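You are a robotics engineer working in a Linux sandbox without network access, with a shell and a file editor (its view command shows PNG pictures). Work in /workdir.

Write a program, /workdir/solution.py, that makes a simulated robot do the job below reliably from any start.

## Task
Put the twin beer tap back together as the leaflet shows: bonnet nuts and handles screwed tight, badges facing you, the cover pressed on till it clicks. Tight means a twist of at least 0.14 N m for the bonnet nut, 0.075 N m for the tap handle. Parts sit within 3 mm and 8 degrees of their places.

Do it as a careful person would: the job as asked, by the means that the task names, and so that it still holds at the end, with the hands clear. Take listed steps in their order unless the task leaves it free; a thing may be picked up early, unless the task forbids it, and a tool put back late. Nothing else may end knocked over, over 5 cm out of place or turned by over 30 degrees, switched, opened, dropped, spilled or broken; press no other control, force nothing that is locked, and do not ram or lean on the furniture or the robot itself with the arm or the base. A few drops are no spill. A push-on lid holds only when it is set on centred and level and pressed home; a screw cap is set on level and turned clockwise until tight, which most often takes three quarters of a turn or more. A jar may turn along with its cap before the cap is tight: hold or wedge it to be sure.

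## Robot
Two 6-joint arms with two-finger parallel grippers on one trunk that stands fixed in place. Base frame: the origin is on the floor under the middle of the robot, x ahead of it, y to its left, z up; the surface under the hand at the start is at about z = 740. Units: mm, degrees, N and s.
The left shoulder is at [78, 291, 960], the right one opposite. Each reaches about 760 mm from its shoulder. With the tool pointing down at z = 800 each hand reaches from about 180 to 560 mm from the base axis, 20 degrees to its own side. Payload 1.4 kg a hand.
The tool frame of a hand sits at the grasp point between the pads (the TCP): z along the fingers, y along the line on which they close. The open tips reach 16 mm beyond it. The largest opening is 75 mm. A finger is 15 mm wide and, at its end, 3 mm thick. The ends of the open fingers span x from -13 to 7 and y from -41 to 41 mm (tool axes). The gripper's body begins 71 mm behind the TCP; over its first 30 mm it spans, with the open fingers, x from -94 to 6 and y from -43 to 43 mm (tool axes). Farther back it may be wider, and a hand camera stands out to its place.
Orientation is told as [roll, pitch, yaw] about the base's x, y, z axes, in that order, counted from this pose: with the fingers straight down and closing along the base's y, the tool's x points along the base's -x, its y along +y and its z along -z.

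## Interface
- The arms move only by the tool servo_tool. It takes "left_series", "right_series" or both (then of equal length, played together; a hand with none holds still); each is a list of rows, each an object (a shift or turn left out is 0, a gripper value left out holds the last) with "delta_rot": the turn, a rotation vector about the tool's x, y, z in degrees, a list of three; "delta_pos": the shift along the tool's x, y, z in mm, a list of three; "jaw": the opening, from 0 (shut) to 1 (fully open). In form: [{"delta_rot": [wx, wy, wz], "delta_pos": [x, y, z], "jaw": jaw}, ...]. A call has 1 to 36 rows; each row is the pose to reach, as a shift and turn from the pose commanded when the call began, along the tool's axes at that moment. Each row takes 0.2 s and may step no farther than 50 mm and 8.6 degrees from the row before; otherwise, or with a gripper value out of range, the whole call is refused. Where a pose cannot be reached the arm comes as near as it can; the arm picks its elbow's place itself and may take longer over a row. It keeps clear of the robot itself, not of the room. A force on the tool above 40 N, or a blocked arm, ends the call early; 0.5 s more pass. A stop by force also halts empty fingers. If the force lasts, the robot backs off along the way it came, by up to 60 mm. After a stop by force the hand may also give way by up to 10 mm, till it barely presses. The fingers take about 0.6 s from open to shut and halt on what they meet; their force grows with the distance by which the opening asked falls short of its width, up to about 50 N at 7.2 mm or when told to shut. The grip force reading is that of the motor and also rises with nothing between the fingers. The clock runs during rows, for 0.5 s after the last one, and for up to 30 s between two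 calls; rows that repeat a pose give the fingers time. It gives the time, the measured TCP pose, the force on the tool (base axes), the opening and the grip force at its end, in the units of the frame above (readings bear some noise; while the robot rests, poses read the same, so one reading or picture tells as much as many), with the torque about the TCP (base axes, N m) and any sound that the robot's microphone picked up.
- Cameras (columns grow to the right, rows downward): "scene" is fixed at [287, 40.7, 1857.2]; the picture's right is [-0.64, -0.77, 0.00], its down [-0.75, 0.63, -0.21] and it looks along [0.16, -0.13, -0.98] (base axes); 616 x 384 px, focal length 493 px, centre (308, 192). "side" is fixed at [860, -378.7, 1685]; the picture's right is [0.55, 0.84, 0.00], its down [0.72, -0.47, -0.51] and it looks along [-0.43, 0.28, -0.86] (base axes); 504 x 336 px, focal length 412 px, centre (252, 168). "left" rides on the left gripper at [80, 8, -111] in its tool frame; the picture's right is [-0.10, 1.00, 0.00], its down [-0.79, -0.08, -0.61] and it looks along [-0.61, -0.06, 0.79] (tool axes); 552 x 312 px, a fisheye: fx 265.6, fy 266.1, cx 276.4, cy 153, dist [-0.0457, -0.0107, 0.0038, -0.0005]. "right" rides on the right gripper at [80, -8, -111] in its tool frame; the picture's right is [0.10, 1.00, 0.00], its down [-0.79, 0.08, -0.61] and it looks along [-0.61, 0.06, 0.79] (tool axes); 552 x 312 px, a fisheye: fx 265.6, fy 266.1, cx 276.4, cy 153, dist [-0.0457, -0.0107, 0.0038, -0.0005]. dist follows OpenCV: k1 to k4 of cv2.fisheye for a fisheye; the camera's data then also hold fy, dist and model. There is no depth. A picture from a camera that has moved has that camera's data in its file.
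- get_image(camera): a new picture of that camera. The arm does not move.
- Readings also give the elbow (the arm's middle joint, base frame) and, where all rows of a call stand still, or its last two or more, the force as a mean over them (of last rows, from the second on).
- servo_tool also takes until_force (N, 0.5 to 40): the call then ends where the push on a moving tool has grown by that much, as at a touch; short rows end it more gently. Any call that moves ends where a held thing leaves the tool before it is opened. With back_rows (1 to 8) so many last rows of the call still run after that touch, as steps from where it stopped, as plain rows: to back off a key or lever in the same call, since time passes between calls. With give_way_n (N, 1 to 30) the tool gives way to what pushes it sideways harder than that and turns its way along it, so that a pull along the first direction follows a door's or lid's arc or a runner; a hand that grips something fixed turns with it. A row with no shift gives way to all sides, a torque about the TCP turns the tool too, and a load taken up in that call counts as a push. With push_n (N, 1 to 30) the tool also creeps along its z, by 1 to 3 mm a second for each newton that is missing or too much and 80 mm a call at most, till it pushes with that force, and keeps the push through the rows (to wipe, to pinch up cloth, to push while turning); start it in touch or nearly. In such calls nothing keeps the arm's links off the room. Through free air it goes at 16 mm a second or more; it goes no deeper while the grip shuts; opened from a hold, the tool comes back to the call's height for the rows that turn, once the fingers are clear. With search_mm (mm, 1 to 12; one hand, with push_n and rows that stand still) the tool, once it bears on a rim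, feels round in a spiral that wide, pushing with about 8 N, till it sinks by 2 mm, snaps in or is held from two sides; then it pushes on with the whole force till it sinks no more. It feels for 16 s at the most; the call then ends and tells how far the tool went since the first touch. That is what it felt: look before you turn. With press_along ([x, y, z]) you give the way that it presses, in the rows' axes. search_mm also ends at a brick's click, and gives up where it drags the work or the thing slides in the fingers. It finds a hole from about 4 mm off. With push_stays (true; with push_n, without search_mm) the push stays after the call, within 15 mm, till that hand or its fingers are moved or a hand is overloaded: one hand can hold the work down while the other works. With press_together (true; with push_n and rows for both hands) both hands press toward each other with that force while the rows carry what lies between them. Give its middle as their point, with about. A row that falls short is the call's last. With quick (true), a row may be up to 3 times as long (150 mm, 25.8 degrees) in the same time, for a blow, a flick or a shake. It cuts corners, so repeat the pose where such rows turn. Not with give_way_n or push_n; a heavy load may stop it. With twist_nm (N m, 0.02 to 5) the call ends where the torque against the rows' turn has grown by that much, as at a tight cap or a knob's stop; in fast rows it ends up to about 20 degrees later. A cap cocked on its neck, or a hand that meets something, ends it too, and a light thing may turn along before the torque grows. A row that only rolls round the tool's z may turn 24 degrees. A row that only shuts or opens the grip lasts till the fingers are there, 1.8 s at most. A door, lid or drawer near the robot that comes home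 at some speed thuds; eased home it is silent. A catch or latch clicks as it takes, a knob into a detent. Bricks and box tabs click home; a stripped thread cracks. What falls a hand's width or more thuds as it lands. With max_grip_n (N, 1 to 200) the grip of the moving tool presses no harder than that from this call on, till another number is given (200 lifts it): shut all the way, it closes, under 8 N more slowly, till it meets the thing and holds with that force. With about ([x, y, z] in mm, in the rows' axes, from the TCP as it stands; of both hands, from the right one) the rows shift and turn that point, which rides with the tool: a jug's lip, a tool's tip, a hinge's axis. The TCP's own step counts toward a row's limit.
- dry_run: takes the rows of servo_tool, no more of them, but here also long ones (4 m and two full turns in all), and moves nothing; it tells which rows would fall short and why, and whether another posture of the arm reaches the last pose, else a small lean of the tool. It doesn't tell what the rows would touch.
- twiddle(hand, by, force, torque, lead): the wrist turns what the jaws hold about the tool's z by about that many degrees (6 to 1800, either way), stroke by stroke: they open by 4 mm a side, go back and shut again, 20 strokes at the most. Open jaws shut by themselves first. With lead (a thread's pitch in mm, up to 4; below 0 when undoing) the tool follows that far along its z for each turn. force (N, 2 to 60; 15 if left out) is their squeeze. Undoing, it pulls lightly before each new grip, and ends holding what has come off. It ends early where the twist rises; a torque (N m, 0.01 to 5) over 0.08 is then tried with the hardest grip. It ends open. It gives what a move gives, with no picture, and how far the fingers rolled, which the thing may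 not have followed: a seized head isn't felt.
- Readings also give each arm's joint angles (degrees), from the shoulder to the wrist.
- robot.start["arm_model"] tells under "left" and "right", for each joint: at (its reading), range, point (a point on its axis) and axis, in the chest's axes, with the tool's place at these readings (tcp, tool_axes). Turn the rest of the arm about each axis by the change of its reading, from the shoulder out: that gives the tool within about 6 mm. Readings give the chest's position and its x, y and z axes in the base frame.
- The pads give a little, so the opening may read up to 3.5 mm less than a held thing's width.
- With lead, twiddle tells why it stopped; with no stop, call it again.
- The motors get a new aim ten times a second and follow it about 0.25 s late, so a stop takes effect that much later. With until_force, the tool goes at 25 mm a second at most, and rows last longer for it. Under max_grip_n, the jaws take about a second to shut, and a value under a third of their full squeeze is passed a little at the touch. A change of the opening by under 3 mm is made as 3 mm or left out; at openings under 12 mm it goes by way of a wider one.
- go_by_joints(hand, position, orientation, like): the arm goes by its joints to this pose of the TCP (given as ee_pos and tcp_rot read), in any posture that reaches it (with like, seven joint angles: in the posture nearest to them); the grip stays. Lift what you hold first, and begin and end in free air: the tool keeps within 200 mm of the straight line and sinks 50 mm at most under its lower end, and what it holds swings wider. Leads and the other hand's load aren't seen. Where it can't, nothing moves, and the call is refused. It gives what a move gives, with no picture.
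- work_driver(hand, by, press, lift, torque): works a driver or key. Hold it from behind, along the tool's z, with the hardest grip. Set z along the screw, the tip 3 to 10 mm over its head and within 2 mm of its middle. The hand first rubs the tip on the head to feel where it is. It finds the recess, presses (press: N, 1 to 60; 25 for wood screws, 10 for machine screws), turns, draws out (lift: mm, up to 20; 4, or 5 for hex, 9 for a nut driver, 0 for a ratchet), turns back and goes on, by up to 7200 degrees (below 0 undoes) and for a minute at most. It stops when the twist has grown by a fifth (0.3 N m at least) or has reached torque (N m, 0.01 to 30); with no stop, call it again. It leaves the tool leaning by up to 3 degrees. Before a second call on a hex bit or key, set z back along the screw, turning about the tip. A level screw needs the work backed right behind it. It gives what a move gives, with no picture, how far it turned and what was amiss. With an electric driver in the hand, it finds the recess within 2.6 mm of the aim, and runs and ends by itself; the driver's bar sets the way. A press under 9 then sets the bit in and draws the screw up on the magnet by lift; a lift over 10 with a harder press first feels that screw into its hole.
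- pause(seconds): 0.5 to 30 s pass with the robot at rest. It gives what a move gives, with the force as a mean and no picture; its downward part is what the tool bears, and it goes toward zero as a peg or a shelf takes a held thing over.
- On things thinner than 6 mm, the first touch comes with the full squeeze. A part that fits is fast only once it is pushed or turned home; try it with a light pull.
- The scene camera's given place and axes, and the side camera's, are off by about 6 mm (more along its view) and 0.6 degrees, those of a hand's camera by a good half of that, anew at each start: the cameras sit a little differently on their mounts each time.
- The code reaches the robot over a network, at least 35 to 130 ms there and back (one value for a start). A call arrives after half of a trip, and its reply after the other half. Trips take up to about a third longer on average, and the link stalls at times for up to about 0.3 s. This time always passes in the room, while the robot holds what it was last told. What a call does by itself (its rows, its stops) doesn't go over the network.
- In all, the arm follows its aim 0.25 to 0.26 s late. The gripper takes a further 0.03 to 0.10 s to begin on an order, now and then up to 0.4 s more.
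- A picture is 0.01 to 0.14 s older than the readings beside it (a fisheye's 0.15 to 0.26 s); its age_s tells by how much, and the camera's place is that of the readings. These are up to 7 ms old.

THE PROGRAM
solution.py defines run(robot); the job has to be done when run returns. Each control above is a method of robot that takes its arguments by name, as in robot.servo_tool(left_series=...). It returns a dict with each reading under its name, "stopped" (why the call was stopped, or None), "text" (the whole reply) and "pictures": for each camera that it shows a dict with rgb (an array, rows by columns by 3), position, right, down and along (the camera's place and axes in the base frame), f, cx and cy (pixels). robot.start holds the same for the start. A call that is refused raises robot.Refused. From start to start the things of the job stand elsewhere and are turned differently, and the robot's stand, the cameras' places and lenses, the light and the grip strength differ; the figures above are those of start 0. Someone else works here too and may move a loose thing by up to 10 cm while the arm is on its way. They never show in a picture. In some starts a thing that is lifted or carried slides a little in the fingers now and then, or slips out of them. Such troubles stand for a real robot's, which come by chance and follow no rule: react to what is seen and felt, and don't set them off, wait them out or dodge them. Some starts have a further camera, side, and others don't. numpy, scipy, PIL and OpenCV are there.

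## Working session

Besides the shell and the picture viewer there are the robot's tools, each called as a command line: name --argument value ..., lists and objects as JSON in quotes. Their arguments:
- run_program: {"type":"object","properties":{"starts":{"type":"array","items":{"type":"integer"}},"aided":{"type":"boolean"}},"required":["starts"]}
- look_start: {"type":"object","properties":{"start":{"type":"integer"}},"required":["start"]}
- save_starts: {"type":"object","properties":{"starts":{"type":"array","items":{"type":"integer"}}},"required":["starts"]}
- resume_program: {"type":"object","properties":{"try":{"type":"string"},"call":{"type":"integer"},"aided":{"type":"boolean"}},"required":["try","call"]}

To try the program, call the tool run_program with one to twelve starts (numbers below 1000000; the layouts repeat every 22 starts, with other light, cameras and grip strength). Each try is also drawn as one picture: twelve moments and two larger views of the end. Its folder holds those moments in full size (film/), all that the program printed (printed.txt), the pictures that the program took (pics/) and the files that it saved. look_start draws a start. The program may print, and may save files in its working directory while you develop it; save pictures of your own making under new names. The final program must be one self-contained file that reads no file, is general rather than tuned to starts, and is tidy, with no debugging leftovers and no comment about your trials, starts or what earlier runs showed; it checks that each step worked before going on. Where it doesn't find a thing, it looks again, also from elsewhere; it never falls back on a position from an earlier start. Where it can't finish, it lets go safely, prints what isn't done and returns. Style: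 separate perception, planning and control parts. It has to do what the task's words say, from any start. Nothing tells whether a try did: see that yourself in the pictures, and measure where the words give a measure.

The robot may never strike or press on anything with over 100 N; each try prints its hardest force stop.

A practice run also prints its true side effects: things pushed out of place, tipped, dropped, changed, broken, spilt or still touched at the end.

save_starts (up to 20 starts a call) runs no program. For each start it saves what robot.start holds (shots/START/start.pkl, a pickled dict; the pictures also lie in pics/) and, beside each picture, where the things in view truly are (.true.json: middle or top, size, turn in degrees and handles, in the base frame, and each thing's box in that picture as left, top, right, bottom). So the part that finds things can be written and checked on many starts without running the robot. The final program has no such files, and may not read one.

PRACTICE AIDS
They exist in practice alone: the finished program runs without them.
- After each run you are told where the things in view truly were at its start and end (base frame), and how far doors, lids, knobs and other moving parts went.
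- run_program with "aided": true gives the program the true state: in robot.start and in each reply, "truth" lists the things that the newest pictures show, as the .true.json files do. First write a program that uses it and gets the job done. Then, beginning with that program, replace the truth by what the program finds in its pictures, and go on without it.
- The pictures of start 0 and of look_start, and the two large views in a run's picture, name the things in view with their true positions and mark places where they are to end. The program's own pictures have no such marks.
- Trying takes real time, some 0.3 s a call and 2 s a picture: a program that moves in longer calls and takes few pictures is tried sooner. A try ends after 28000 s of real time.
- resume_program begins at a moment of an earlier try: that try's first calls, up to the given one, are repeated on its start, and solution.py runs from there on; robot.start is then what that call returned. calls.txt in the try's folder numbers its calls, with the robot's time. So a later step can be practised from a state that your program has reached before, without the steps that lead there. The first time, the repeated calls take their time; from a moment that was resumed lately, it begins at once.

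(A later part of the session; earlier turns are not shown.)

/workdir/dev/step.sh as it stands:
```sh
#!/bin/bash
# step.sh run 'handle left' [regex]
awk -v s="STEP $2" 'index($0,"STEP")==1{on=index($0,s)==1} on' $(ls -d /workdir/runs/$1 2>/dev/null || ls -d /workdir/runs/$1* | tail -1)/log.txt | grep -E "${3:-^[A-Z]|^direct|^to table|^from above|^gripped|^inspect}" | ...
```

```bash
cd /workdir && dev/step.sh 056_start16 'bonnet nut left' '^(T |TRY|TROUBLE|Route|SLID|from above|refind|twid|  twid|screw|resist)' 200 | sed -n 18,90p
```

```text
TRY lower bonnet nut 2.2 7
T 88 H fit 0.59 off [6.9,-5.2,5.6] tilt 2 F [-7,5,12] true 6.0 t1 e-t [1,-5,0] ([-1,0],7)
T 89 - fit 0.67 off [5.6,-5.0,4.9] tilt 2 F [5,-4,0] true 4.0 t4 e-t [1,-5,-1] ([4,0],8)
from above 1.17 right 120 20.0
T 90 - fit 0.66 off [4.5,-3.5,5.2] tilt 4 F [-5,-4,-2] true 4.0 t4 e-t [0,-4,0] ([4,0],8)
T 91 - fit 0.20 off [4.5,-3.5,5.2] tilt 4 F [3,2,2] true 4.0 t0 e-t [5,-8,1] ([4,0],0)
TROUBLE bonnet nut left the bonnet nut is not on its place
Route bonn fit 0.87 ('right',20,20) [-121.0,-206.0,18.0] 1
T 92 - fit 0.68 off [-45.7,-276.0,-92.0] tilt 1 F [-3,-1,0] true -92.0 t0 e-t [-2,-4,1] ([4,0],0)
T 93 - fit 0.71 off [-45.7,-275.9,-92.0] tilt 1 F [0,0,2] true -92.0 t0 e-t [-2,-4,1] ([4,0],0)
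T 94 H fit 0.64 off [-46.7,-275.8,-50.4] tilt 1 F [0,0,-3] true -50.0 t1 e-t [-2,-4,0] ([4,0],0)
T 95 H fit 0.71 off [-6.3,0.3,72.3] tilt 0 F [-2,-2,-2] true 72.0 t1 e-t [0,-4,0] ([4,0],0)
T 96 H fit 0.71 off [3.1,0.4,38.6] tilt 1 F [-8,-4,18] true 39.0 t0 e-t [0,-4,-1] ([4,0],0)
T 97 H fit 0.71 off [3.7,0.5,37.8] tilt 1 F [-7,-5,26] true 39.0 t0 e-t [1,-4,-2] ([4,0],0)
T 98 H fit 0.70 off [3.8,0.5,38.2] tilt 1 F [-7,-6,33] true 39.0 t0 e-t [1,-4,-1] ([4,0],0)
TRY lower bonnet nut 20.2 1
T 99 H fit 0.70 off [3.6,0.8,38.5] tilt 1 F [-1,1,15] true 39.0 t0 e-t [0,-4,-1] ([4,0],0)
TRY lower bonnet nut 20.2 4
T 100 H fit 0.65 off [4.7,1.2,38.2] tilt 2 F [-9,-6,28] true 39.0 t1 e-t [1,-4,-1] ([4,0],0)
TRY lower bonnet nut 20.2 7
T 101 H fit 0.62 off [5.4,1.7,38.3] tilt 2 F [-5,-1,14] true 39.0 t1 e-t [0,-4,-1] ([4,0],0)
TRY lower bonnet nut 20.2 7
SLID
T 102 H fit 0.72 off [6.5,2.5,38.0] tilt 1 F [-10,-6,32] true 39.0 t0 e-t [1,-3,-2] ([4,0],0)
T 103 H fit 0.72 off [7.2,2.9,38.0] tilt 2 F [-2,-3,25] true 39.0 t0 e-t [1,-3,-2] ([4,0],0)
T 104 H fit 0.72 off [7.6,2.9,37.7] tilt 2 F [-4,-4,25] true 39.0 t1 e-t [1,-4,-2] ([4,0],0)
T 105 H fit 0.70 off [7.7,3.0,37.7] tilt 2 F [-4,-7,35] true 39.0 t0 e-t [2,-4,-2] ([4,0],0)
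TRY lower bonnet nut 20.2 1
T 106 H fit 0.68 off [12.7,5.7,38.1] tilt 3 F [-4,-2,13] true 39.0 t1 e-t [1,-3,-1] ([4,0],0)
TRY lower bonnet nut 20.2 4
SLID
T 107 H fit 0.68 off [11.7,5.3,38.1] tilt 0 F [-1,-2,27] true 39.0 t1 e-t [1,-4,0] ([4,0],0)
TRY lower bonnet nut 20.2 7
SLID
T 108 H fit 0.67 off [11.5,6.0,38.1] tilt 4 F [-9,-7,36] true 37.0 t4 e-t [1,-4,0] ([4,0],0)
TRY lower bonnet nut 20.2 7
SLID
T 109 H fit 0.64 off [11.9,6.3,38.3] tilt 5 F [-6,-1,18] true 37.0 t4 e-t [2,-3,0] ([4,0],0)
TROUBLE bonnet nut left the right hand met something
Route bonn fit 0.89 ('right',21,20) [-180.0,-430.0,18.0] 1
T 110 - fit 0.69 off [-104.5,-500.8,-92.0] tilt 1 F [-2,1,1] true -92.0 t0 e-t [-2,-4,1] ([4,0],0)
T 111 - fit 0.70 off [-104.5,-501.0,-91.8] tilt 1 F [0,0,2] true -92.0 t0 e-t [-2,-4,1] ([4,0],0)
T 112 H fit 0.70 off [-106.1,-498.3,-50.2] tilt 1 F [0,-1,-4] true -51.0 t0 e-t [-2,-4,0] ([4,0],0)
T 113 H fit 0.74 off [4.7,-16.1,59.0] tilt 3 F [-4,-7,-3] true 58.0 t4 e-t [0,-3,0] ([4,0],0)
TROUBLE bonnet nut left the right hand met something
Route bonn fit 1.01 ('right',21,20) [-177.0,-448.0,18.0] 1
T 114 - fit 0.71 off [-101.4,-518.7,-91.9] tilt 1 F [2,-3,-2] true -92.0 t0 e-t [-2,-5,1] ([4,0],0)
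T 115 - fit 0.69 off [-101.5,-518.7,-91.9] tilt 1 F [0,0,2] true -92.0 t0 e-t [-2,-5,1] ([4,0],0)
T 116 H fit 0.70 off [-102.5,-516.6,-50.8] tilt 1 F [0,-1,-3] true -51.0 t0 e-t [-2,-4,1] ([4,0],0)
T 117 H fit 0.73 off [-5.4,-1.9,63.1] tilt 1 F [-6,-5,-3] true 63.0 t2 e-t [0,-4,0] ([4,0],0)
T 118 H fit 0.71 off [0.3,-1.0,38.5] tilt 0 F [-4,-1,22] true 39.0 t0 e-t [1,-3,-1] ([4,0],0)
T 119 H fit 0.72 off [1.1,-0.9,37.9] tilt 0 F [-7,-2,28] true 39.0 t0 e-t [1,-4,-2] ([4,0],0)
T 120 H fit 0.72 off [1.1,-0.7,37.6] tilt 0 F [-13,-8,36] true 39.0 t0 e-t [1,-4,-2] ([4,0],0)
TRY lower bonnet nut 20.2 1
T 121 H fit 0.66 off [0.5,-1.3,37.5] tilt 0 F [-6,-4,11] true 39.0 t0 e-t [1,-3,-2] ([4,0],0)
TRY lower bonnet nut 20.2 4
SLID
T 122 H fit 0.74 off [2.2,-1.7,37.7] tilt 1 F [-5,-3,32] true 39.0 t0 e-t [2,-4,-2] ([4,0],0)
TRY lower bonnet nut 20.2 7
T 123 H fit 0.73 off [2.7,-1.4,37.4] tilt 1 F [-4,-2,14] true 39.0 t0 e-t [2,-5,-2] ([4,0],0)
TRY lower bonnet nut 20.2 7
SLID
T 124 H fit 0.74 off [1.8,-1.3,38.3] tilt 0 F [-6,-2,31] true 39.0 t0 e-t [1,-5,-1] ([4,0],0)
T 125 H fit 0.73 off [1.9,-1.1,38.3] tilt 1 F [-5,-4,26] true 39.0 t0 e-t [1,-4,-1] ([4,0],0)
T 126 H fit 0.73 off [2.5,-1.2,37.8] tilt 1 F [-8,-7,31] true 39.0 t0 e-t [2,-4,-2] ([4,0],0)
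SLID
T 127 H fit 0.70 off [3.1,-0.4,38.6] tilt 0 F [-9,-6,34] true 39.0 t0 e-t [1,-4,-1] ([4,0],0)
TRY lower bonnet nut 20.2 1
T 128 H fit 0.66 off [3.1,-0.2,37.9] tilt 1 F [-4,-2,14] true 39.0 t0 e-t [1,-4,-2] ([4,0],0)
TRY lower bonnet nut 20.2 4
SLID
T 129 H fit 0.69 off [3.4,-0.4,38.5] tilt 0 F [-9,-3,30] true 39.0 t0 e-t [1,-4,-1] ([4,0],0)
TRY lower bonnet nut 20.2 7
```

```bash
cd /workdir && dev/step.sh 056_start5 'bonnet nut left' '^(T |TRY|TROUBLE|Route|SLID|from above|refind|STROKE|RESISTS)' 200 | sed -n 1,26p; echo ...;  dev/step.sh 056_start5 'bonnet nut left' '^(T |TRY|TROUBLE|Route|SLID|from above|refind|STROKE|RESISTS)' 200 | tail -42; echo;  dev/step.sh 056_start5 'handle left' '^(T |TRY|TROUBLE|Route|SLID|from above|refind|STROKE|RESISTS)' 200 | sed -n 1,40p
```

```text
Route bonn fit 0.81 ('right',10,10) [-192.0,70.0,17.0] 1
T 82 - fit 0.70 off [-117.0,-0.1,-92.1] tilt 1 F [-3,-5,0] true -92.0 t0 e-t [-7,0,0] ([-1,1],0)
T 83 - fit 0.70 off [-116.9,-0.0,-92.2] tilt 1 F [-2,-2,2] true -92.0 t0 e-t [-7,0,0] ([-1,1],0)
T 84 H fit 0.74 off [-117.4,-0.3,-50.8] tilt 1 F [0,0,-3] true -50.0 t0 e-t [-6,1,0] ([-1,1],0)
T 85 H fit 0.69 off [-0.5,-0.5,76.1] tilt 0 F [-7,-4,-3] true 75.0 t1 e-t [-6,0,1] ([-1,1],0)
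T 86 H fit 0.71 off [1.1,0.1,30.3] tilt 0 F [7,4,5] true 30.0 t0 e-t [-6,0,0] ([-1,1],7)
T 87 H fit 0.71 off [0.6,-0.0,30.3] tilt 0 F [6,4,5] true 30.0 t0 e-t [-6,1,0] ([-1,1],6)
TRY lower bonnet nut 20.2 1
T 88 H fit 0.69 off [2.5,2.1,26.6] tilt 1 F [4,2,12] true 27.0 t1 e-t [-6,1,0] ([-1,1],1)
TRY lower bonnet nut 20.2 4
T 89 H fit 0.70 off [3.3,2.2,26.7] tilt 2 F [-4,-3,11] true 26.0 t1 e-t [-6,1,0] ([-1,1],1)
TRY lower bonnet nut 20.2 7
T 90 H fit 0.69 off [3.6,2.2,26.5] tilt 2 F [2,0,20] true 26.0 t1 e-t [-5,1,0] ([-1,1],0)
TRY lower bonnet nut 20.2 7
T 91 H fit 0.70 off [3.2,2.1,26.4] tilt 2 F [1,0,22] true 26.0 t1 e-t [-6,1,0] ([-1,1],0)
T 92 H fit 0.71 off [-2.8,-1.5,29.4] tilt 1 F [-3,-1,-2] true 29.0 t2 e-t [-6,0,0] ([-1,1],0)
T 93 H fit 0.70 off [-1.5,-0.8,30.7] tilt 0 F [-1,-2,-2] true 30.0 t2 e-t [-6,1,0] ([-1,1],0)
TRY lower bonnet nut 20.2 1
T 94 H fit 0.68 off [-0.9,-2.2,18.0] tilt 0 F [6,4,-1] true 17.0 t1 e-t [-6,1,-1] ([-1,1],1)
T 95 H fit 0.67 off [-0.7,-1.9,10.0] tilt 0 F [4,2,1] true 10.0 t1 e-t [-6,1,0] ([-1,1],0)
T 96 H fit 0.66 off [0.1,-1.1,10.7] tilt 0 F [-4,-4,-3] true 11.0 t1 e-t [-6,1,-1] ([-1,1],0)
TRY lower bonnet nut 2.2 1
T 97 H fit 0.64 off [3.4,4.0,5.7] tilt 1 F [-5,-2,2] true 6.0 t0 e-t [-5,1,-1] ([-1,1],4)
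TRY lower bonnet nut 2.2 4
T 98 H fit 0.64 off [3.0,3.5,5.7] tilt 1 F [2,2,10] true 6.0 t0 e-t [-6,0,-1] ([-1,1],3)
TRY lower bonnet nut 2.2 7
...
T 209 H fit 0.75 off [-169.8,40.4,-50.5] tilt 1 F [1,0,-3] true -51.0 t0 e-t [-7,0,0] ([-5,1],0)
T 210 H fit 0.73 off [-3.5,9.3,67.5] tilt 3 F [-3,-2,-2] true 66.0 t3 e-t [-6,0,0] ([-5,1],0)
T 211 H fit 0.70 off [-4.4,2.2,38.7] tilt 1 F [-9,-2,22] true 39.0 t1 e-t [-6,0,-1] ([-5,1],0)
T 212 H fit 0.70 off [-2.8,2.6,37.6] tilt 1 F [-10,-1,30] true 39.0 t1 e-t [-5,0,-2] ([-5,1],0)
TROUBLE bonnet nut left the right hand met something
Route bonn rest 3.94 ('right',10,10) [-119.0,114.0,17.0] 89
T 213 - fit 0.61 off [130.7,-27.7,-0.5] tilt 89 F [-3,-4,1] true -21.0 t90 e-t [-7,-1,1]
T 214 - fit 0.66 off [130.8,-27.8,-0.5] tilt 89 F [1,0,3] true -21.0 t90 e-t [-7,-1,1]
T 215 H fit 0.69 off [130.9,-32.0,36.7] tilt 90 F [0,0,-4] true 16.0 t90 e-t [-6,0,0]
T 216 H fit 0.68 off [-9.8,21.2,42.2] tilt 95 F [-1,-4,0] true 14.0 t96 e-t [-7,1,2]
T 217 H fit 0.65 off [-2.0,-0.4,3.1] tilt 90 F [2,3,-4] true -23.0 t91 e-t [-7,0,2]
Route bonn fit 1.92 ('left',20,70) [-254.0,139.0,17.0] 90
T 218 - fit 0.68 off [-178.3,86.9,-75.3] tilt 88 F [3,-5,-2] true -100.0 t90 e-t [-7,-1,1] ([-5,1],0)
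T 219 - fit 0.70 off [-178.1,87.0,-75.3] tilt 88 F [-1,2,1] true -100.0 t90 e-t [-7,-1,1] ([-5,1],0)
T 220 H fit 0.68 off [-177.7,84.2,-32.3] tilt 88 F [0,-1,-4] true -56.0 t90 e-t [-7,0,0] ([-5,1],0)
T 221 H fit 0.73 off [3.2,6.9,69.3] tilt 1 F [1,-1,1] true 67.0 t3 e-t [-8,0,1] ([-5,1],0)
T 222 H fit 0.72 off [-1.0,0.0,31.9] tilt 0 F [0,0,0] true 31.0 t2 e-t [-9,1,0] ([-5,1],0)
TRY lower bonnet nut 20.2 1
T 223 H fit 0.71 off [-2.7,-0.1,16.5] tilt 0 F [-2,1,0] true 15.0 t2 e-t [-7,1,0] ([-5,1],0)
T 224 H fit 0.71 off [-0.4,0.5,9.2] tilt 0 F [-1,2,1] true 8.0 t2 e-t [-7,0,0] ([-5,1],0)
TRY lower bonnet nut 2.2 1
T 225 H fit 0.64 off [0.5,-0.6,5.1] tilt 0 F [0,-2,1] true 3.0 t5 e-t [-7,0,0] ([-5,1],0)
T 226 - fit 0.67 off [0.1,0.3,4.5] tilt 0 F [0,-1,-3] true 4.0 t0 e-t [-7,0,0] ([-5,1],0)
from above 1.2 right 120 0.0
T 227 - fit 0.75 off [0.4,0.3,4.5] tilt 0 F [-6,-5,-2] true 4.0 t0 e-t [-6,0,0] ([-5,1],0)
T 228 - fit 0.72 off [0.4,0.4,4.5] tilt 0 F [7,7,2] true 4.0 t0 e-t [-6,0,0] ([-5,1],0)
STROKE 119.75 0.06 33.4 False
STROKE 239.26 0.11 33.6 False
STROKE 358.76 0.12 33.4 False
T 229 - fit 0.74 off [0.3,0.2,3.7] tilt 0 F [-6,-5,0] true 3.0 t0 e-t [-6,0,1] ([-5,1],0)
STROKE 478.29 0.11 33.1 False
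STROKE 597.97 0.09 32.7 False
STROKE 717.69 0.11 32.4 False
T 230 - fit 0.73 off [0.1,0.1,1.9] tilt 0 F [7,4,0] true 1.0 t0 e-t [-7,0,0] ([-5,1],0)
STROKE 805.7 -0.08 32.4 True
RESISTS [0.1,0.06,0.1,0.08,0.09,0.08] 0.26
STROKE 924.82 0.08 33.1 False
STROKE 1043.21 0.22 33.1 False
T 231 - fit 0.75 off [0.1,-0.1,0.7] tilt 1 F [-3,-3,-1] true 0.0 t0 e-t [-6,0,1] ([-5,1],0)
STROKE 1161.07 0.17 32.9 False
STROKE 1168.0 -0.05 32.7 True
RESISTS [0.43,0.38,0.28] 0.26

Route hand fit 0.59 ('left',7,80) [-63.0,403.0,11.0] 87
T 246 - fit 0.73 off [-28.5,321.0,-130.7] tilt 87 F [-5,-1,1] true -146.0 t87 e-t [-6,1,-1] ([0,0],0)
T 247 - fit 0.73 off [-28.4,320.7,-130.7] tilt 87 F [-3,0,1] true -146.0 t87 e-t [-6,1,0] ([0,0],0)
T 248 H fit 0.71 off [-27.4,320.5,-90.3] tilt 87 F [5,1,-2] true -106.0 t87 e-t [-6,1,0] ([0,0],0)
T 249 H fit 0.73 off [-2.5,-1.2,27.3] tilt 1 F [0,-1,3] true 26.0 t1 e-t [-8,1,1] ([0,0],0)
TRY edge handle 0 0
T 250 H fit 0.70 off [-1.0,-1.4,13.5] tilt 0 F [-2,1,2] true 13.0 t1 e-t [-7,1,0] ([0,0],0)
T 251 H fit 0.70 off [0.8,0.9,13.4] tilt 0 F [1,-2,0] true 13.0 t1 e-t [-7,0,0] ([0,0],0)
T 252 H fit 0.71 off [0.4,1.0,14.0] tilt 0 F [1,-1,0] true 13.0 t1 e-t [-7,1,0] ([0,0],0)
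T 253 H fit 0.70 off [0.0,1.8,5.9] tilt 0 F [0,0,0] true 5.0 t1 e-t [-7,0,0] ([0,0],0)
TRY lower handle 4.2 1
T 254 H fit 0.69 off [-0.8,2.0,1.1] tilt 0 F [-1,0,-2] true 1.0 t1 e-t [-6,1,0] ([0,0],0)
T 255 - fit 0.52 off [-0.7,1.9,5.4] tilt 8 F [3,-3,-4] true -12.0 t0 e-t [-11,5,17] ([0,0],0)
refind [0.76,0.51]
T 256 - fit 0.76 off [-1.0,-0.2,-2.2] tilt 2 F [-3,0,-2] true -12.0 t0 e-t [-8,-3,10] ([1,1],0)
from above 1.53 right 120 30.0
T 257 - fit 0.76 off [0.2,-2.0,-7.7] tilt 1 F [-7,-3,-3] true -12.0 t0 e-t [-7,-3,4] ([1,1],0)
T 258 - fit 0.76 off [0.2,-1.9,-8.6] tilt 1 F [-1,0,-1] true -12.0 t0 e-t [-7,-3,3] ([1,1],0)
STROKE 119.91 0.07 20.9 False
TROUBLE handle left the handle did not come tight
from above 1.53 right 120 25.0
T 259 - fit 0.12 off [0.2,-1.9,-8.6] tilt 1 F [-1,-1,1] true -145.0 t87 e-t [175,-160,163] ([1,1],0)
T 260 - fit 0.10 off [0.2,-1.9,-8.6] tilt 1 F [-6,-4,-3] true -145.0 t87 e-t [175,-160,163] ([1,1],0)
TROUBLE handle left the handle is not on its place
Route hand fit 0.99 ('right',7,80) [-257.0,229.0,11.0] 87
T 261 - fit 0.73 off [-186.3,116.9,-130.4] tilt 87 F [0,0,2] true -145.0 t87 e-t [-7,2,1] ([1,1],0)
T 262 - fit 0.71 off [-186.3,116.9,-130.4] tilt 87 F [-2,-4,2] true -145.0 t87 e-t [-7,2,1] ([1,1],0)
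TROUBLE handle left the right hand met something
Route hand fit 1.34 ('right',7,80) [30.0,-152.0,10.0] 87
TROUBLE handle left the right hand met something
Route hand fit 1.65 ('right',7,80) [-257.0,229.0,11.0] 87
T 263 - fit 0.74 off [-186.4,116.8,-130.3] tilt 87 F [-4,-7,0] true -145.0 t87 e-t [-8,1,1] ([1,1],0)
T 264 - fit 0.72 off [-186.2,117.1,-130.3] tilt 87 F [3,6,0] true -145.0 t87 e-t [-7,2,1] ([1,1],0)
T 265 H fit 0.64 off [-186.8,117.9,-105.2] tilt 87 F [2,5,-2] true -123.0 t87 e-t [-8,1,3] ([1,1],0)
T 266 H fit 0.66 off [-0.5,0.0,27.8] tilt 0 F [0,0,2] true 27.0 t1 e-t [-7,1,0] ([1,1],0)
TRY edge handle 0 0
T 267 H fit 0.68 off [0.1,-0.8,14.9] tilt 0 F [1,1,0] true 14.0 t2 e-t [-7,1,0] ([1,1],0)
T 268 H fit 0.67 off [1.5,-0.6,6.8] tilt 0 F [0,0,1] true 6.0 t1 e-t [-7,1,0] ([1,1],0)
TRY lower handle 4.2 1
T 269 H fit 0.66 off [0.8,0.9,3.6] tilt 0 F [1,0,0] true 3.0 t1 e-t [-8,1,0] ([1,1],0)
```

```bash
cd /workdir && dev/step.sh 056_start1 'friction ring right' '^(stock|inspect|measure|TROUBLE)' 420; echo; dev/step.sh 056_start18 'friction ring right' '^(stock|inspect|measure|TROUBLE)' 420; grep -m1 ^stock runs/056_start1/log.txt;  grep -m1 ^stock runs/056_start18/log.txt; dev/step.sh 056_start7 'ball lever left' '^(T |TRY|TROUBLE|Route|SLID|from above|refind|STROKE|RESISTS|  send)' 200
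```

```text
measure friction ring [(36,-87,0.38,0.57),(90,24,0.51,0.4),(0,-105,0.47,0.69),(143,82,0.5,0.4),(90,-112,0.33,0.5),(179,37,0.5,0.67)]
inspect friction ring [562.0,55.65,749.76] 0.22 0.58
stock [('badg',511,200,783,1.0),('badg',460,-197,783,1.0),('hand',385,4,751,0.72),('bonn',319,61,757,0.91),('hand',585,-308,750,0.66),('bonn',162,-136,763,0.79),('bonn',149,16,757,0.45),('bonn',160,104,764,0.74),('bonn',161,52,764,0.74),('bonn',410,-182,767,0.74),('bonn',161,-40,756,0.73),('bonn',576,-303,756,0.6),('seat',602,-358,748,0.61),('hand',136,509,750,0.6),('cove',580,-306,758,0.54),('seat',422,14,748,0.55),
measure friction ring []
inspect friction ring [698.43,-77.22,750.3] 90.0 0.01
measure friction ring [(90,-85,0.21,0.05),(21,-16,0.02,0.55),(0,131,0.35,0.0),(90,101,0.37,0.05),(153,164,-0.02,0.46),(180,-131,0.35,0.0)]
inspect friction ring [696.23,-75.64,747.53] 21.19 0.25
stock [('badg',511,200,783,1.0),('badg',460,-197,783,1.0),('hand',385,4,751,0.72),('bonn',319,61,757,0.91),('hand',585,-308,750,0.66),('bonn',162,-136,763,0.79),('bonn',149,16,757,0.45),('bonn',160,104,764,0.74),('bonn',161,52,764,0.74),('bonn',410,-182,767,0.74),('bonn',161,-40,756,0.73),('bonn',576,-303,756,0.6),('seat',602,-358,748,0.61),('hand',136,509,750,0.6),('cove',580,-306,758,0.54),('seat',422,14,748,0.55),
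measure friction ring [(90,-71,0.37,0.58),(0,-93,0.37,0.58),(35,32,0.35,0.48),(90,109,0.34,0.59),(180,-70,-0.03,0.44),(173,-142,0.23,0.64)]
inspect friction ring [545.68,26.11,749.98] 0.25 0.47
stock [('badg',511,200,783,1.0),('badg',460,-197,783,1.0),('hand',385,4,751,0.72),('bonn',319,61,757,0.91),('hand',585,-308,750,0.66),('bonn',162,-136,763,0.79),('bonn',149,16,757,0.45),('bonn',160,104,764,0.74),('bonn',161,52,764,0.74),('bonn',410,-182,767,0.74),('bonn',161,-40,756,0.73),('bonn',576,-303,756,0.6),('seat',602,-358,748,0.61),('hand',136,509,750,0.6),('cove',580,-306,758,0.54),('seat',422,14,748,0.55),
measure friction ring [(0,-95,0.47,0.52),(180,85,0.44,0.5)]
inspect friction ring [559.8,71.23,749.73] 0.42 0.5
measure friction ring [(90,82,0.36,0.0),(32,-6,0.01,0.66),(90,-95,0.36,0.0),(148,174,0.01,0.65)]
inspect friction ring [686.5,-186.44,746.51] 31.91 0.31
measure friction ring []
inspect friction ring [538.41,20.84,749.85] 0.0 0.09
TROUBLE friction ring right no friction ring could be found

stock [('badg',551,69,783,1.0),('badg',437,-331,783,1.0),('hand',482,-280,750,0.77),('bonn',430,-127,757,0.82),('hand',399,342,750,0.86),('bonn',395,-369,767,0.9),('seat',520,-296,750,0.67),('bonn',464,-261,753,0.47),('bonn',461,-238,762,0.33),('bonn',366,333,756,0.56),('hand',144,125,752,0.59),('bonn',408,340,759,0.52),('bonn',491,-285,758,0.52),('hand',145,158,750,0.53),('seat',433,349,750,0.5),('bonn',464,-775,757
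stock [('badg',551,69,783,1.0),('badg',437,-331,783,1.0),('hand',482,-280,750,0.77),('bonn',430,-127,757,0.82),('hand',399,342,750,0.86),('bonn',395,-369,767,0.9),('seat',520,-296,750,0.67),('bonn',464,-261,753,0.47),('bonn',461,-238,762,0.33),('bonn',366,333,756,0.56),('hand',144,125,752,0.59),('bonn',408,340,759,0.52),('bonn',491,-285,758,0.52),('hand',145,158,750,0.53),('seat',433,349,750,0.5),('bonn',464,-775,757
stock [('badg',551,69,783,1.0),('badg',437,-331,783,1.0),('hand',482,-280,750,0.77),('bonn',430,-127,757,0.82),('hand',399,342,750,0.86),('bonn',395,-369,767,0.9),('seat',520,-296,750,0.67),('bonn',464,-261,753,0.47),('bonn',461,-238,762,0.33),('bonn',366,333,756,0.56),('hand',144,125,752,0.59),('bonn',408,340,759,0.52),('bonn',491,-285,758,0.52),('hand',145,158,750,0.53),('seat',433,349,750,0.5),('bonn',464,-775,757
measure friction ring []
inspect friction ring [670.86,-81.13,751.05] 74.85 0.11
measure friction ring [(90,11,0.26,0.37),(0,-120,0.18,0.65),(48,99,0.36,0.77),(90,-173,0.4,0.82),(180,58,0.18,0.65),(134,-81,0.15,0.67)]
inspect friction ring [554.98,-128.73,755.89] 89.98 0.61
TROUBLE friction ring right no friction ring could be found
stock [('ball', 512, 275, 788, 1.0), ('badg', 511, 200, 783, 1.0), ('ball', 451, -271, 788, 1.0), ('badg', 460, -197, 783, 1.0), ('hand', 388, 7, 750, 0.87), ('bonn', 319, 61, 757, 0.91), ('seat', 395, -432, 745, 0.94), ('hand', 592, -325, 750, 0.83), ('bonn', 162, -136, 763, 0.79), ('bonn', 161, -1, 756, 0.75), ('fric', 485, -338, 750, 0.78), ('bonn', 160, 104, 764, 0.74), ('bonn', 161, 52, 764, 0.74), ('bonn', 410, -182, 767, 0.74), ('bonn', 161, -40, 756, 0.73), ('fric', 575, 49, 755, 0.73), ('bonn', 576, -303, 756, 0.6), ('hand', 232, 19, 750, 0.64), ('cove', 244, 0, 747, 0.6), ('seat', 602, -358, 748, 0.61), ('hand',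 136, 509, 750, 0.6), ('cove', 580, -306, 758, 0.54), ('seat', 422, 14, 748, 0.55), ('seat', 372, -95, 748, 0.63), ('bonn', 113, 518, 763, 0.49), ('hand', 568, -8, 760, 0.53), ('bonn', 386, -631, 761, 0.56), ('seat', 558, -114, 754, 0.58), ('hand', 240, -23, 750, 0.4), ('cove', 366, -1, 758, 0.43), ('seat', 486, -114, 754, 0.45), ('seat', 539, 92, 754, 0.43), ('cove', 591, -342, 758, 0.31), ('cove', 405, 4, 757, 0.29), ('seat', 485, -42, 754, 0.36), ('seat', 483, 92, 754, 0.34), ('seat', 486, -73, 754, 0.33)]
stock [('ball', 541, 144, 788, 1.0), ('badg', 551, 69, 783, 1.0), ('ball', 473, -397, 788, 1.0), ('badg', 437, -331, 783, 1.0), ('hand', 486, -281, 750, 0.92), ('bonn', 433, -126, 757, 0.94), ('hand', 399, 342, 750, 0.86), ('seat', 446, -195, 745, 0.93), ('bonn', 395, -369, 767, 0.9), ('seat', 367, 111, 745, 0.9), ('fric', 493, 11, 750, 0.82), ('seat', 520, -296, 750, 0.67), ('bonn', 455, -273, 756, 0.61), ('cove', 295, -121, 747, 0.72), ('bonn', 465, -229, 763, 0.67), ('bonn', 366, 333, 756, 0.56), ('hand', 144, 125, 752, 0.59), ('bonn', 408, 340, 759, 0.52), ('bonn', 491, -285, 758, 0.52), ('hand', 278, -137, 757, 0.44), ('hand', 276, -112, 750, 0.44), ('hand', 145, 158, 750, 0.53), ('seat', 433, 349, 750, 0.5), ('bonn', 464, -775, 757, 0.56), ('cove', 467, -274, 758, 0.46), ('seat', 486, -260, 754, 0.45), ('cove', 380, 336, 756, 0.42), ('hand', 556, -201, 754, 0.45), ('seat', 555, -263, 756, 0.51), ('cove', 498, -286, 757, 0.36), ('cove', 413, 346, 756, 0.28), ('seat', 482, -75, 754, 0.39), ('seat', 112, -669, 748, 0.31), ('seat', 112, -637, 748, 0.3)]
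  send r 10 to [237.2,-292.9,1007.0] err [0.6,0.9,-0.5] [0.1,0.0,0.1] F [1.9,0.8,2.1] T [0.02,-0.01,-0.01] w 31.6 0.0  
  send l 10 to [492.1,151.6,871.8] err [-1.6,2.5,1.3] [0.0,0.0,0.3] F [-4.1,1.0,-0.2] T [0.02,-0.04,0.03] w 57.5 0.1  
  send l 9 to [481.8,121.7,871.9] err [0.6,0.6,1.3] [-0.1,0.0,-0.1] F [-5.1,3.1,-0.1] T [-0.07,-0.02,-0.03] w 57.5 0.0  
Route ball fit 1.09 ('left',40,40) [-60.0,283.0,48.0] 0
  send l 8 to [515.6,124.3,853.2] err [-1.1,1.0,-1.6] [0.2,0.4,0.4] F [4.5,-1.8,-0.3] T [0.05,0.05,0.05] w 22.6 0.1  
  send l 2 to [515.5,123.1,854.5] err [-1.6,0.8,-1.6] [0.1,0.6,0.5] F [4.6,-2.0,-0.3] T [0.02,0.02,0.01] w 22.6 0.2  
T 32 - fit 0.59 off [16.4,212.9,-67.3] tilt 2 F [5,-2,0] true -67.2 t0 e-t [-2,-3,0]
  send l 4 to [517.0,124.7,830.8] err [-0.0,1.7,1.9] [0.2,0.1,0.1] F [0.1,-0.8,1.9] T [0.04,0.07,0.05] w 22.6 0.0  
  send l 2 to [515.2,124.0,828.5] err [-1.0,1.3,1.5] [0.3,0.0,-0.1] F [0.5,-0.5,1.7] T [0.02,0.03,-0.02] w 22.6 0.1  
T 33 - fit 0.43 off [16.5,212.8,-67.3] tilt 2 F [0,0,2] true -67.2 t0 e-t [-2,-3,0]
  send l 3 to [516.1,123.1,814.9] err [-0.0,0.3,2.0] [0.1,-0.2,-0.0] F [0.0,0.2,1.6] T [-0.01,0.02,-0.01] w 22.6 0.1  
  send l 2 to [516.6,124.0,813.5] err [0.7,0.7,1.3] [-0.0,-0.1,-0.0] F [-3.8,0.7,1.1] T [0.02,-0.02,0.06] w 22.6 0.1  
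  send l 2 to [516.7,124.1,813.8] err [1.4,0.8,1.5] [-0.1,-0.2,-0.0] F [-0.2,-1.0,-0.1] T [0.01,-0.03,0.0] w 22.6 0.1  
  send l 3 to [514.2,124.2,808.9] err [-0.5,0.9,1.2] [-0.0,0.0,-0.1] F [-0.8,0.0,1.7] T [0.02,0.04,-0.02] w 22.6 0.1  
  send l 2 to [515.4,123.6,809.6] err [0.1,0.4,1.8] [-0.1,-0.0,-0.1] F [-3.0,0.9,1.4] T [-0.01,0.0,-0.04] w 22.6 0.1  
  send l 2 to [515.9,123.9,809.2] err [0.6,0.7,1.4] [-0.1,-0.0,-0.1] F [-3.7,0.8,0.5] T [0.02,-0.02,-0.02] w 6.5 54.2 {'max_grip_n': 200} 
  send l 5 to [513.6,124.4,850.1] err [-1.8,1.0,-2.6] [-0.0,0.2,-0.1] F [0.4,0.1,-3.5] T [-0.02,-0.06,-0.02] w 6.5 53.9  
T 34 H fit 0.52 off [14.1,213.3,-27.1] tilt 3 F [0,0,-4] true -26.2 t0 e-t [-2,-3,-1]
  send l 11 to [498.4,-89.2,918.6] err [-2.1,0.9,0.4] [0.1,0.6,-0.2] F [-3.8,2.7,-1.6] T [0.04,0.05,-0.03] w 6.5 53.7  
T 35 H fit 0.51 off [-3.7,0.0,41.2] tilt 1 F [-4,3,-2] true 40.8 t3 e-t [-3,-3,-1]
TRY edge ball lever 0 0
  send l 3 to [495.0,-87.1,904.2] err [-1.6,0.6,-2.4] [0.3,0.8,-0.1] F [5.5,-4.5,-0.3] T [-0.02,0.05,0.01] w 6.5 54.0  
  send l 2 to [494.7,-87.4,904.5] err [-1.5,0.2,-2.8] [0.3,0.8,0.1] F [4.3,-3.3,-1.1] T [-0.02,0.06,-0.01] w 6.5 54.1  
T 36 H fit 0.52 off [2.8,1.0,28.2] tilt 8 F [4,-3,-1] true 27.8 t5 e-t [-3,-3,-1]
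  send l 2 to [494.9,-85.7,905.2] err [-1.3,1.8,-3.0] [0.4,0.4,0.2] F [4.4,-3.8,-0.3] T [-0.01,0.02,-0.03] w 6.5 53.8  
T 37 H fit 0.53 off [1.9,1.0,29.9] tilt 8 F [4,-4,0] true 28.8 t5 e-t [-2,-3,0]
  send l 34 to [499.3,-89.0,897.8] err [1.6,-0.7,2.7] [-0.1,-0.9,0.2] F [-4.8,3.5,-0.7] T [0.0,-0.11,0.01] w 6.5 53.7  
SLID
T 38 H fit 0.55 off [3.3,-3.3,21.8] tilt 8 F [-5,4,-1] true 21.8 t3 e-t [-2,-4,0]
TRY lower ball lever 0.0 1
TROUBLE ball lever left the left hand cannot reach that far
  send l 4 to [498.5,-91.0,916.2] err [-0.7,0.7,-3.2] [0.2,0.4,0.0] F [-0.6,0.4,-2.3] T [-0.02,0.0,-0.03] w 6.5 54.3  
  send l 17 to [417.6,362.0,844.9] err [-2.8,0.9,0.1] [0.1,0.4,0.2] F [3.8,0.8,0.4] T [0.0,0.0,0.04] w 6.5 53.8  
  send l 9 to [420.2,360.9,800.0] err [-2.4,1.9,0.6] [0.1,0.5,0.3] F [-0.4,0.4,2.2] T [0.01,0.06,-0.01] w 6.5 54.4  
  send l 2 to [421.2,361.0,799.9] err [-1.4,2.0,0.5] [-0.2,0.2,0.1] F [0.1,-0.9,1.1] T [0.01,0.06,0.06] w 18.5 0.0 {'max_grip_n': 200} 
  send l 4 to [424.0,360.9,824.3] err [0.1,0.9,-0.5] [0.2,0.0,0.1] F [0.0,0.4,-2.9] T [0.01,-0.02,0.04] w 18.5 0.0  
  send l 8 to [395.2,379.6,905.8] err [0.3,0.3,1.4] [-0.1,-0.1,0.2] F [-3.8,-0.8,-0.5] T [0.0,0.02,0.04] w 18.5 0.0  
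  send l 9 to [371.3,328.1,894.9] err [-0.3,-0.0,0.2] [-0.3,0.3,-0.1] F [2.1,0.2,-0.5] T [-0.05,0.01,0.01] w 18.5 0.0  
  send l 6 to [240.4,290.5,1008.6] err [0.3,1.8,-0.0] [0.2,0.0,0.6] F [-0.2,0.2,-2.1] T [0.04,-0.02,-0.02] w 18.5 0.1  
```

```bash
cd /workdir && cat dev/raw.py dev/pics.py; ls runs/056_start1/ | head -30; ls runs/056_start1/pics | wc -l; dev/step.sh 056_start1 'friction ring left' '^(T |TRY|TROUBLE|Route|SLID|inspect|measure|  send)' 200 | head -40; sed -n 1,65p dev/dbg.py
```

```text
from lib import *
# raw.py run first count : the program's own pictures from that number on (turned upright for hand cameras)
f=[x for x in sorted(glob.glob('/workdir/runs/%s/pics/*.png'%sys.argv[1]),key=lambda x:int(os.path.basename(x).split('_')[0])) if int(os.path.basename(x).split('_')[0])>=int(sys.argv[2])][:int(sys.argv[3])]
ims=[label(np.array(Image.open(x).convert('RGB').resize((552,312)))[::-1,::-1].copy(),os.path.basename(x)) for x in f]
sheet(ims,2,'/workdir/v/a.png')
from lib import *
# pics.py run snapnumbers : the whole pictures of snaps, with the believed part marked
S={d['no']:d for d in snaps(sys.argv[1])};K=all_kinds();ims=[]
for n in map(int,sys.argv[2].split(',')):
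    d=S[n];p=unpack(d['pic']);P=p.camera@Pose(*d['seen']);e=P(K[d['kind']].shape.edges(P,p.camera.p)[0])
    ims.append(label(zoom(p,p.pixels(e),k=1,gamma=.75)[::-1,::-1].copy(),n))
sheet(ims,min(2,len(ims)),'/workdir/v/a.png')
calls.txt
cp_10.pkl
cp_11.pkl
cp_12.pkl
cp_13.pkl
cp_7.pkl
cp_8.pkl
cp_9.pkl
film
film.png
log.txt
pics
printed.txt
s_001.png
s_002.png
s_003.png
s_004.png
s_005.png
s_006.png
s_007.png
s_008.png
s_009.png
s_010.png
s_011.png
s_012.png
s_013.png
s_014.png
s_015.png
s_016.png
s_017.png
292
  send r 10 to [243.7,-289.7,1007.3] err [1.3,-0.5,-0.6] [-0.3,-0.1,-0.2] F [2.8,0.3,2.1] T [-0.01,-0.05,-0.08] w 21.6 0.1  
  send l 12 to [525.4,159.7,850.7] err [-2.0,-0.5,0.2] [0.1,0.4,0.4] F [-4.2,0.2,0.3] T [0.03,0.04,0.1] w 21.6 0.0  
  send l 9 to [362.9,114.3,851.9] err [-0.4,-0.3,-1.3] [0.2,0.3,-0.5] F [3.2,-1.1,-0.8] T [0.03,0.05,-0.04] w 21.6 0.1  
measure friction ring [(14,-9,0.62,0.72),(0,-159,0.57,0.69),(90,179,0.47,0.53),(166,177,0.62,0.72),(180,43,0.53,0.69),(90,-3,0.42,0.53)]
inspect friction ring [572.33,47.68,752.55] 13.62 0.64
measure handle [(87,-121,0.31,0.51),(67,-141,0.25,0.51)]
Route fric drag 4.71 ('left',48,48) [38.0,58.0,13.0] 14
  send l 22 to [571.6,58.6,816.3] err [-0.2,0.9,1.0] [0.1,-0.4,-0.2] F [1.1,0.4,1.4] T [0.06,0.02,0.0] w 0.0 34.5  
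  send l 2 to [571.6,57.0,814.6] err [0.1,0.4,0.3] [0.2,-0.2,-0.3] F [-0.2,0.4,0.4] T [0.07,0.01,-0.04] w 0.0 34.3  
T 43 - fit 0.00 off [-0.1,-75.1,5.6] tilt 13 F [0,0,0] true 3.2 t0 e-t [2,1,3]
  send l 3 to [571.9,57.0,790.0] err [0.5,0.1,2.2] [0.2,-0.5,0.0] F [-3.9,0.4,1.6] T [0.01,0.03,0.01] w 0.0 34.4  
T 44 - fit 0.00 off [-0.1,-75.1,5.6] tilt 13 F [-4,0,2] true 3.2 t0 e-t [2,1,3]
  send l 3 to [572.6,57.0,774.6] err [1.7,-0.4,1.1] [0.1,-0.5,0.2] F [-7.5,0.2,2.2] T [-0.02,-0.05,-0.01] w 0.0 34.3  
  send l 2 to [572.3,57.2,774.5] err [2.1,-0.5,1.1] [0.1,-0.4,0.1] F [-4.2,0.0,0.1] T [0.01,0.03,0.04] w 0.0 34.2  
  send l 2 to [572.2,57.2,774.3] err [2.5,-0.8,0.8] [0.0,-0.4,0.1] F [4.1,-0.6,1.0] T [0.12,0.09,0.01] w 0.0 34.3  
  send l 3 to [572.0,57.4,772.3] err [2.8,-0.8,3.2] [-0.0,-0.3,0.1] F [0.9,-0.2,1.8] T [0.02,0.06,-0.03] w 0.0 34.9  
  send l 2 to [571.8,57.7,770.8] err [3.0,-0.6,2.6] [-0.2,-0.4,0.2] F [3.3,-0.8,1.8] T [0.15,0.09,0.01] w 0.0 34.9  
  send l 33 to [567.5,136.2,754.3] err [0.1,-2.0,2.1] [-0.3,0.3,0.3] F [1.5,0.7,-1.1] T [-0.1,0.0,0.01] w 0.0 34.4  
  send l 6 to [568.8,133.0,804.5] err [0.2,0.1,-3.2] [0.5,-0.4,-0.1] F [5.2,-0.2,-2.2] T [0.05,-0.07,-0.01] w 0.0 34.5  
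  send l 12 to [546.0,141.1,825.5] err [0.1,-1.5,-1.1] [-0.2,0.0,0.1] F [0.1,0.0,-1.7] T [-0.03,0.01,0.01] w 0.0 34.5  
  send l 6 to [538.0,126.9,824.8] err [-1.3,0.0,-1.7] [-0.2,0.4,-0.2] F [7.2,-2.9,-0.4] T [-0.02,0.04,-0.06] w 0.0 34.6  
measure friction ring []
inspect friction ring [565.96,109.17,750.3] 90.0 0.0
  send l 12 to [244.5,290.8,1008.6] err [1.2,1.2,-0.9] [0.4,0.0,0.2] F [2.5,-1.5,1.1] T [0.04,-0.03,0.04] w 0.0 34.3  
  send r 9 to [450.7,-326.0,831.4] err [-1.6,0.1,0.6] [0.1,0.3,0.4] F [-4.0,1.1,0.9] T [0.0,0.03,0.05] w 21.6 0.0  
  send r 8 to [453.8,-353.4,830.9] err [0.5,-0.3,0.0] [0.0,-0.1,-0.1] F [-2.1,0.9,0.8] T [-0.02,-0.04,-0.05] w 21.6 0.2  
measure friction ring [(49,-5,0.93,0.83),(89,170,0.51,0.47),(0,-3,0.49,0.46),(131,175,0.93,0.82),(89,-7,0.34,0.46),(179,-178,0.37,0.4)]
inspect friction ring [482.28,-337.45,752.46] 49.35 0.79
measure handle [(87,-89,0.79,0.54),(98,99,0.75,0.71)]
Route fric fit 1.28 ('right',1,50) [-52.0,-327.0,12.0] 49
  send r 6 to [486.9,-339.2,812.4] err [0.3,-0.2,0.3] [0.2,-0.2,0.3] F [2.8,-1.2,0.8] T [0.02,0.03,-0.01] w 34.4 0.0  
  send r 2 to [485.6,-338.7,811.2] err [-0.6,-0.2,-0.6] [0.2,0.3,0.3] F [-1.7,-0.8,-0.8] T [0.0,0.04,0.04] w 34.4 0.1  
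T 45 - fit 0.73 off [20.7,-396.8,-104.5] tilt 49 F [-2,-1,-1] true -115.8 t48 e-t [2,0,1] ([-1,2],0)
  send r 4 to [488.0,-337.7,786.6] err [0.3,0.3,1.7] [0.2,-0.2,0.3] F [-0.6,-0.4,1.0] T [0.05,0.02,0.01] w 34.4 0.0  
T 46 - fit 0.67 off [20.8,-396.8,-104.5] tilt 49 F [-1,0,1] true -115.8 t48 e-t [2,0,1] ([-1,2],0)
  send r 3 to [488.1,-338.2,772.2] err [0.6,-0.1,1.8] [0.1,-0.3,0.3] F [0.3,-0.9,1.2] T [0.05,0.02,0.01] w 34.4 0.1  
  send r 2 to [487.5,-338.6,770.8] err [0.2,-0.6,1.0] [0.1,-0.4,0.3] F [0.0,-0.6,0.8] T [0.07,0.01,0.0] w 34.4 0.0  
  send r 3 to [487.8,-337.4,765.8] err [0.4,0.3,0.4] [-0.1,-0.1,0.3] F [-3.4,-0.9,0.2] T [0.0,0.0,0.02] w 34.4 0.1  
  send r 2 to [487.6,-337.4,765.1] err [0.2,0.3,-0.3] [0.0,-0.2,0.3] F [2.6,0.0,0.3] T [0.03,0.05,-0.01] w 19.2 50.7 {'max_grip_n': 200} 
  send r 5 to [487.0,-338.3,808.2] err [-0.3,-0.4,-2.7] [-0.1,0.0,0.3] F [-0.9,0.3,-2.5] T [0.03,-0.04,0.0] w 19.2 51.1  


# ---- development only ----
import pickle, time, os
_LOG = []
def dbg(*a):
    if not _LOG: _LOG.append(open('log.txt', 'a'))
    print(*[np.round(v, 2).tolist() if isinstance(v, np.ndarray) else round(v, 2) if isinstance(v, float) else v for v in a], file=_LOG[0], flush=True)
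TRACE = []
def words(reply):
    return ' / '.join(l for l in reply['text'].split('\n') if l.strip() and not l.startswith(('left_', 'right_', 'time', 'chest', 'left joints allow', 'right joints allow')))
def trace(arm, aims, opening, options):
    TRACE.append((arm.side, aims[-1].p, aims[-1].R, arm.joints, arm.reply[arm.side + '_joint angles'], arm.force, arm.torque, len(aims)))
    dbg('  send', arm.side[0], len(aims), 'to', arm.pose.p.round(1), 'err', (arm.reading.p - aims[-1].p).round(1), turn_of(arm.reading.R @ aims[-1].R.T).round(1), 'F', arm.force, 'T', arm.torque, 'w', arm.width, arm.reply[arm.side + '_finger_force'], options or '', words(arm.reply))
def pack(p):
    return dict(name=p.name, png=cv2.imencode('.png', p.rgb)[1], data=p.data, camera=(p.camera.p, p.camera.R), joints=p.joints, free=np.packbits(p.free > .5), tool=p.tool and (p.tool.p, p.tool.R), width=getattr(p, 'width', None))
def unpack(d):
    p = Picture(d['name'], dict(d['data'], rgb=cv2.imdecode(d['png'], 1))); p.camera = Pose(*d['camera']); p.joints = d['joints']
    p.free = np.unpackbits(d['free'])[:p.free.size].reshape(p.free.shape).astype(np.float32); p.tool = d['tool'] and Pose(*d['tool']); p.width = d['width']; return p
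def pack_survey(S):
    return dict(x=S.x.copy(), covariance=S.covariance.copy(), mounts={s: (m.p, m.R) for s, m in S.mounts.items()}, known=list(S.known), furniture=S.furniture, leaflet=S.leaflet, bare=S.bare, joints=dict(S.joints))
def unpack_survey(d, S=None):
    S = S or Survey(); n = len(d['x']); S.x[:n] = d['x']; S.covariance[:n, :n] = d['covariance']; S.mounts = {s: Pose(*m) for s, m in d['mounts'].items()}
    S.known, S.furniture = list(d['known']), d['furniture']; S.joints.update(d['joints']); S.leaflet = d.get('leaflet'); S.bare = d.get('bare', np.array(grid(np.arange(270., 560, 15), np.arange(-560., 560, 15), TABLE))); return S
SNAP = [0]; LAST = [{}]
def snap(picture, S, fits, kind):
    seen = picture.camera.inv @ S.pose('part'); pickle.dump(dict(no=SNAP[0] + 1, kind=kind.name, held=S.holder, seen=(seen.p, seen.R), pic=pack(picture), size=S.state('part size')[0]), open('snaps.pkl', 'ab'))
    k = 3; uv = picture.pixels(S.pose('part')((0, 0, 10))); x0, y0 = int(uv[0]) - 55, int(uv[1]) - 60
    M = np.array([[k, 0, -x0 * k + 1], [0, k, -y0 * k + 1]], float)
    im = cv2.warpAffine((255 * (picture.rgb / 255) ** .75).astype(np.uint8), M, (330, 360), flags=cv2.INTER_CUBIC)
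    for n, c in [('tap', (0, 255, 255)), ('part', (255, 0, 255))] + [(n, (255, 255, 0)) for n in S.known if 'lever' in n]:
        pts = S.pose(n)(S.shapes[n].edges(S.pose(n), picture.camera.p)[0])
        for a in picture.pixels(pts) @ M[:, :2].T + M[:, 2]:
            if abs(a).max() < 1e4: cv2.circle(im, tuple(np.round(a).astype(int)), 1 if n == 'part' else 0, c, -1)
    im = np.ascontiguousarray(im[::-1, ::-1]); SNAP[0] += 1
    cv2.putText(im, '%d %s' % (SNAP[0], {n[:1]: round(v, 2) for n, v in fits.items()}), (3, 13), 0, .4, (255, 255, 0), 1, cv2.LINE_AA)
    cv2.imwrite('s_%03d.png' % SNAP[0], im[..., ::-1]); LAST[0] = fits
class Counted:
    def __init__(s, robot, n=0): s._r, s.n, s.start, s.Refused = robot, n, robot.start, robot.Refused
    def __getattr__(s, name):
        def call(**k):
            s.n += 1; r = getattr(s._r, name)(**k)
            if r.get('truth'): s.truth = r['truth']
            return r
        return call
def all_kinds(): return {k.name: k for k in LOOSE_KINDS + (LEVER, BADGE)}
def checkpoint(J, name):
    C = J.cell; S = C.survey
    d = dict(n=C.robot.n, survey=pack_survey(S), parts=[(p.kind.name, p.pose.p, p.pose.R, p.match) for p in C.parts], usable=[a.side for a in C.usable], fixed=C.fixed_cameras,
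             steps=[(k.name, s) for k, s in J.steps], arms={s: (a.aim.p, a.aim.R, a.lag) for s, a in C.arms.items()})
    pickle.dump(d, open('cp_%s.pkl' % name, 'wb')); dbg('CHECKPOINT', name, 'call', d['n'], 'real %.0f cpu %.0f rss %d' % (time.time() - T0, time.process_time(), __import__('resource').getrusage(0).ru_maxrss / 1024))
T0 = time.time()
def restore(robot, path):
    d = pickle.load(open('/workdir/runs/' + path, 'rb')); C = Cell(Counted(robot, d['n'])); S = C.survey; K = all_kinds(); J = Job(C)
    C.parts = [Part(K[n], Pose(p, R), m, K[n] not in LOOSE_KINDS) for n, p, R, m in d['parts']]; C.usable = [C.arms[s] for s in d['usable']]; C.fixed_cameras = d['fixed']
    J.steps = [(K[n], s) for n, s in d['steps']]
    for step in STEPS:
        if step not in J.steps: S.mount(*step)
    unpack_survey(d['survey'], S)
    for s, (p, R, lag) in d['arms'].items(): C.arms[s].aim, C.arms[s].lag = Pose(p, R), lag
    return J
TRUE_NAMES = {'cover': 'manifold cover', 'handle': 'tap handle'}
def true_of(C, kind, near):
    T = [t for t in getattr(C.robot, 'truth', []) if TRUE_NAMES.get(kind.name, kind.name) in t['name']]
    return min(T, key=lambda t: norm(np.array(t['centre']) - near), default={'centre': None})
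```

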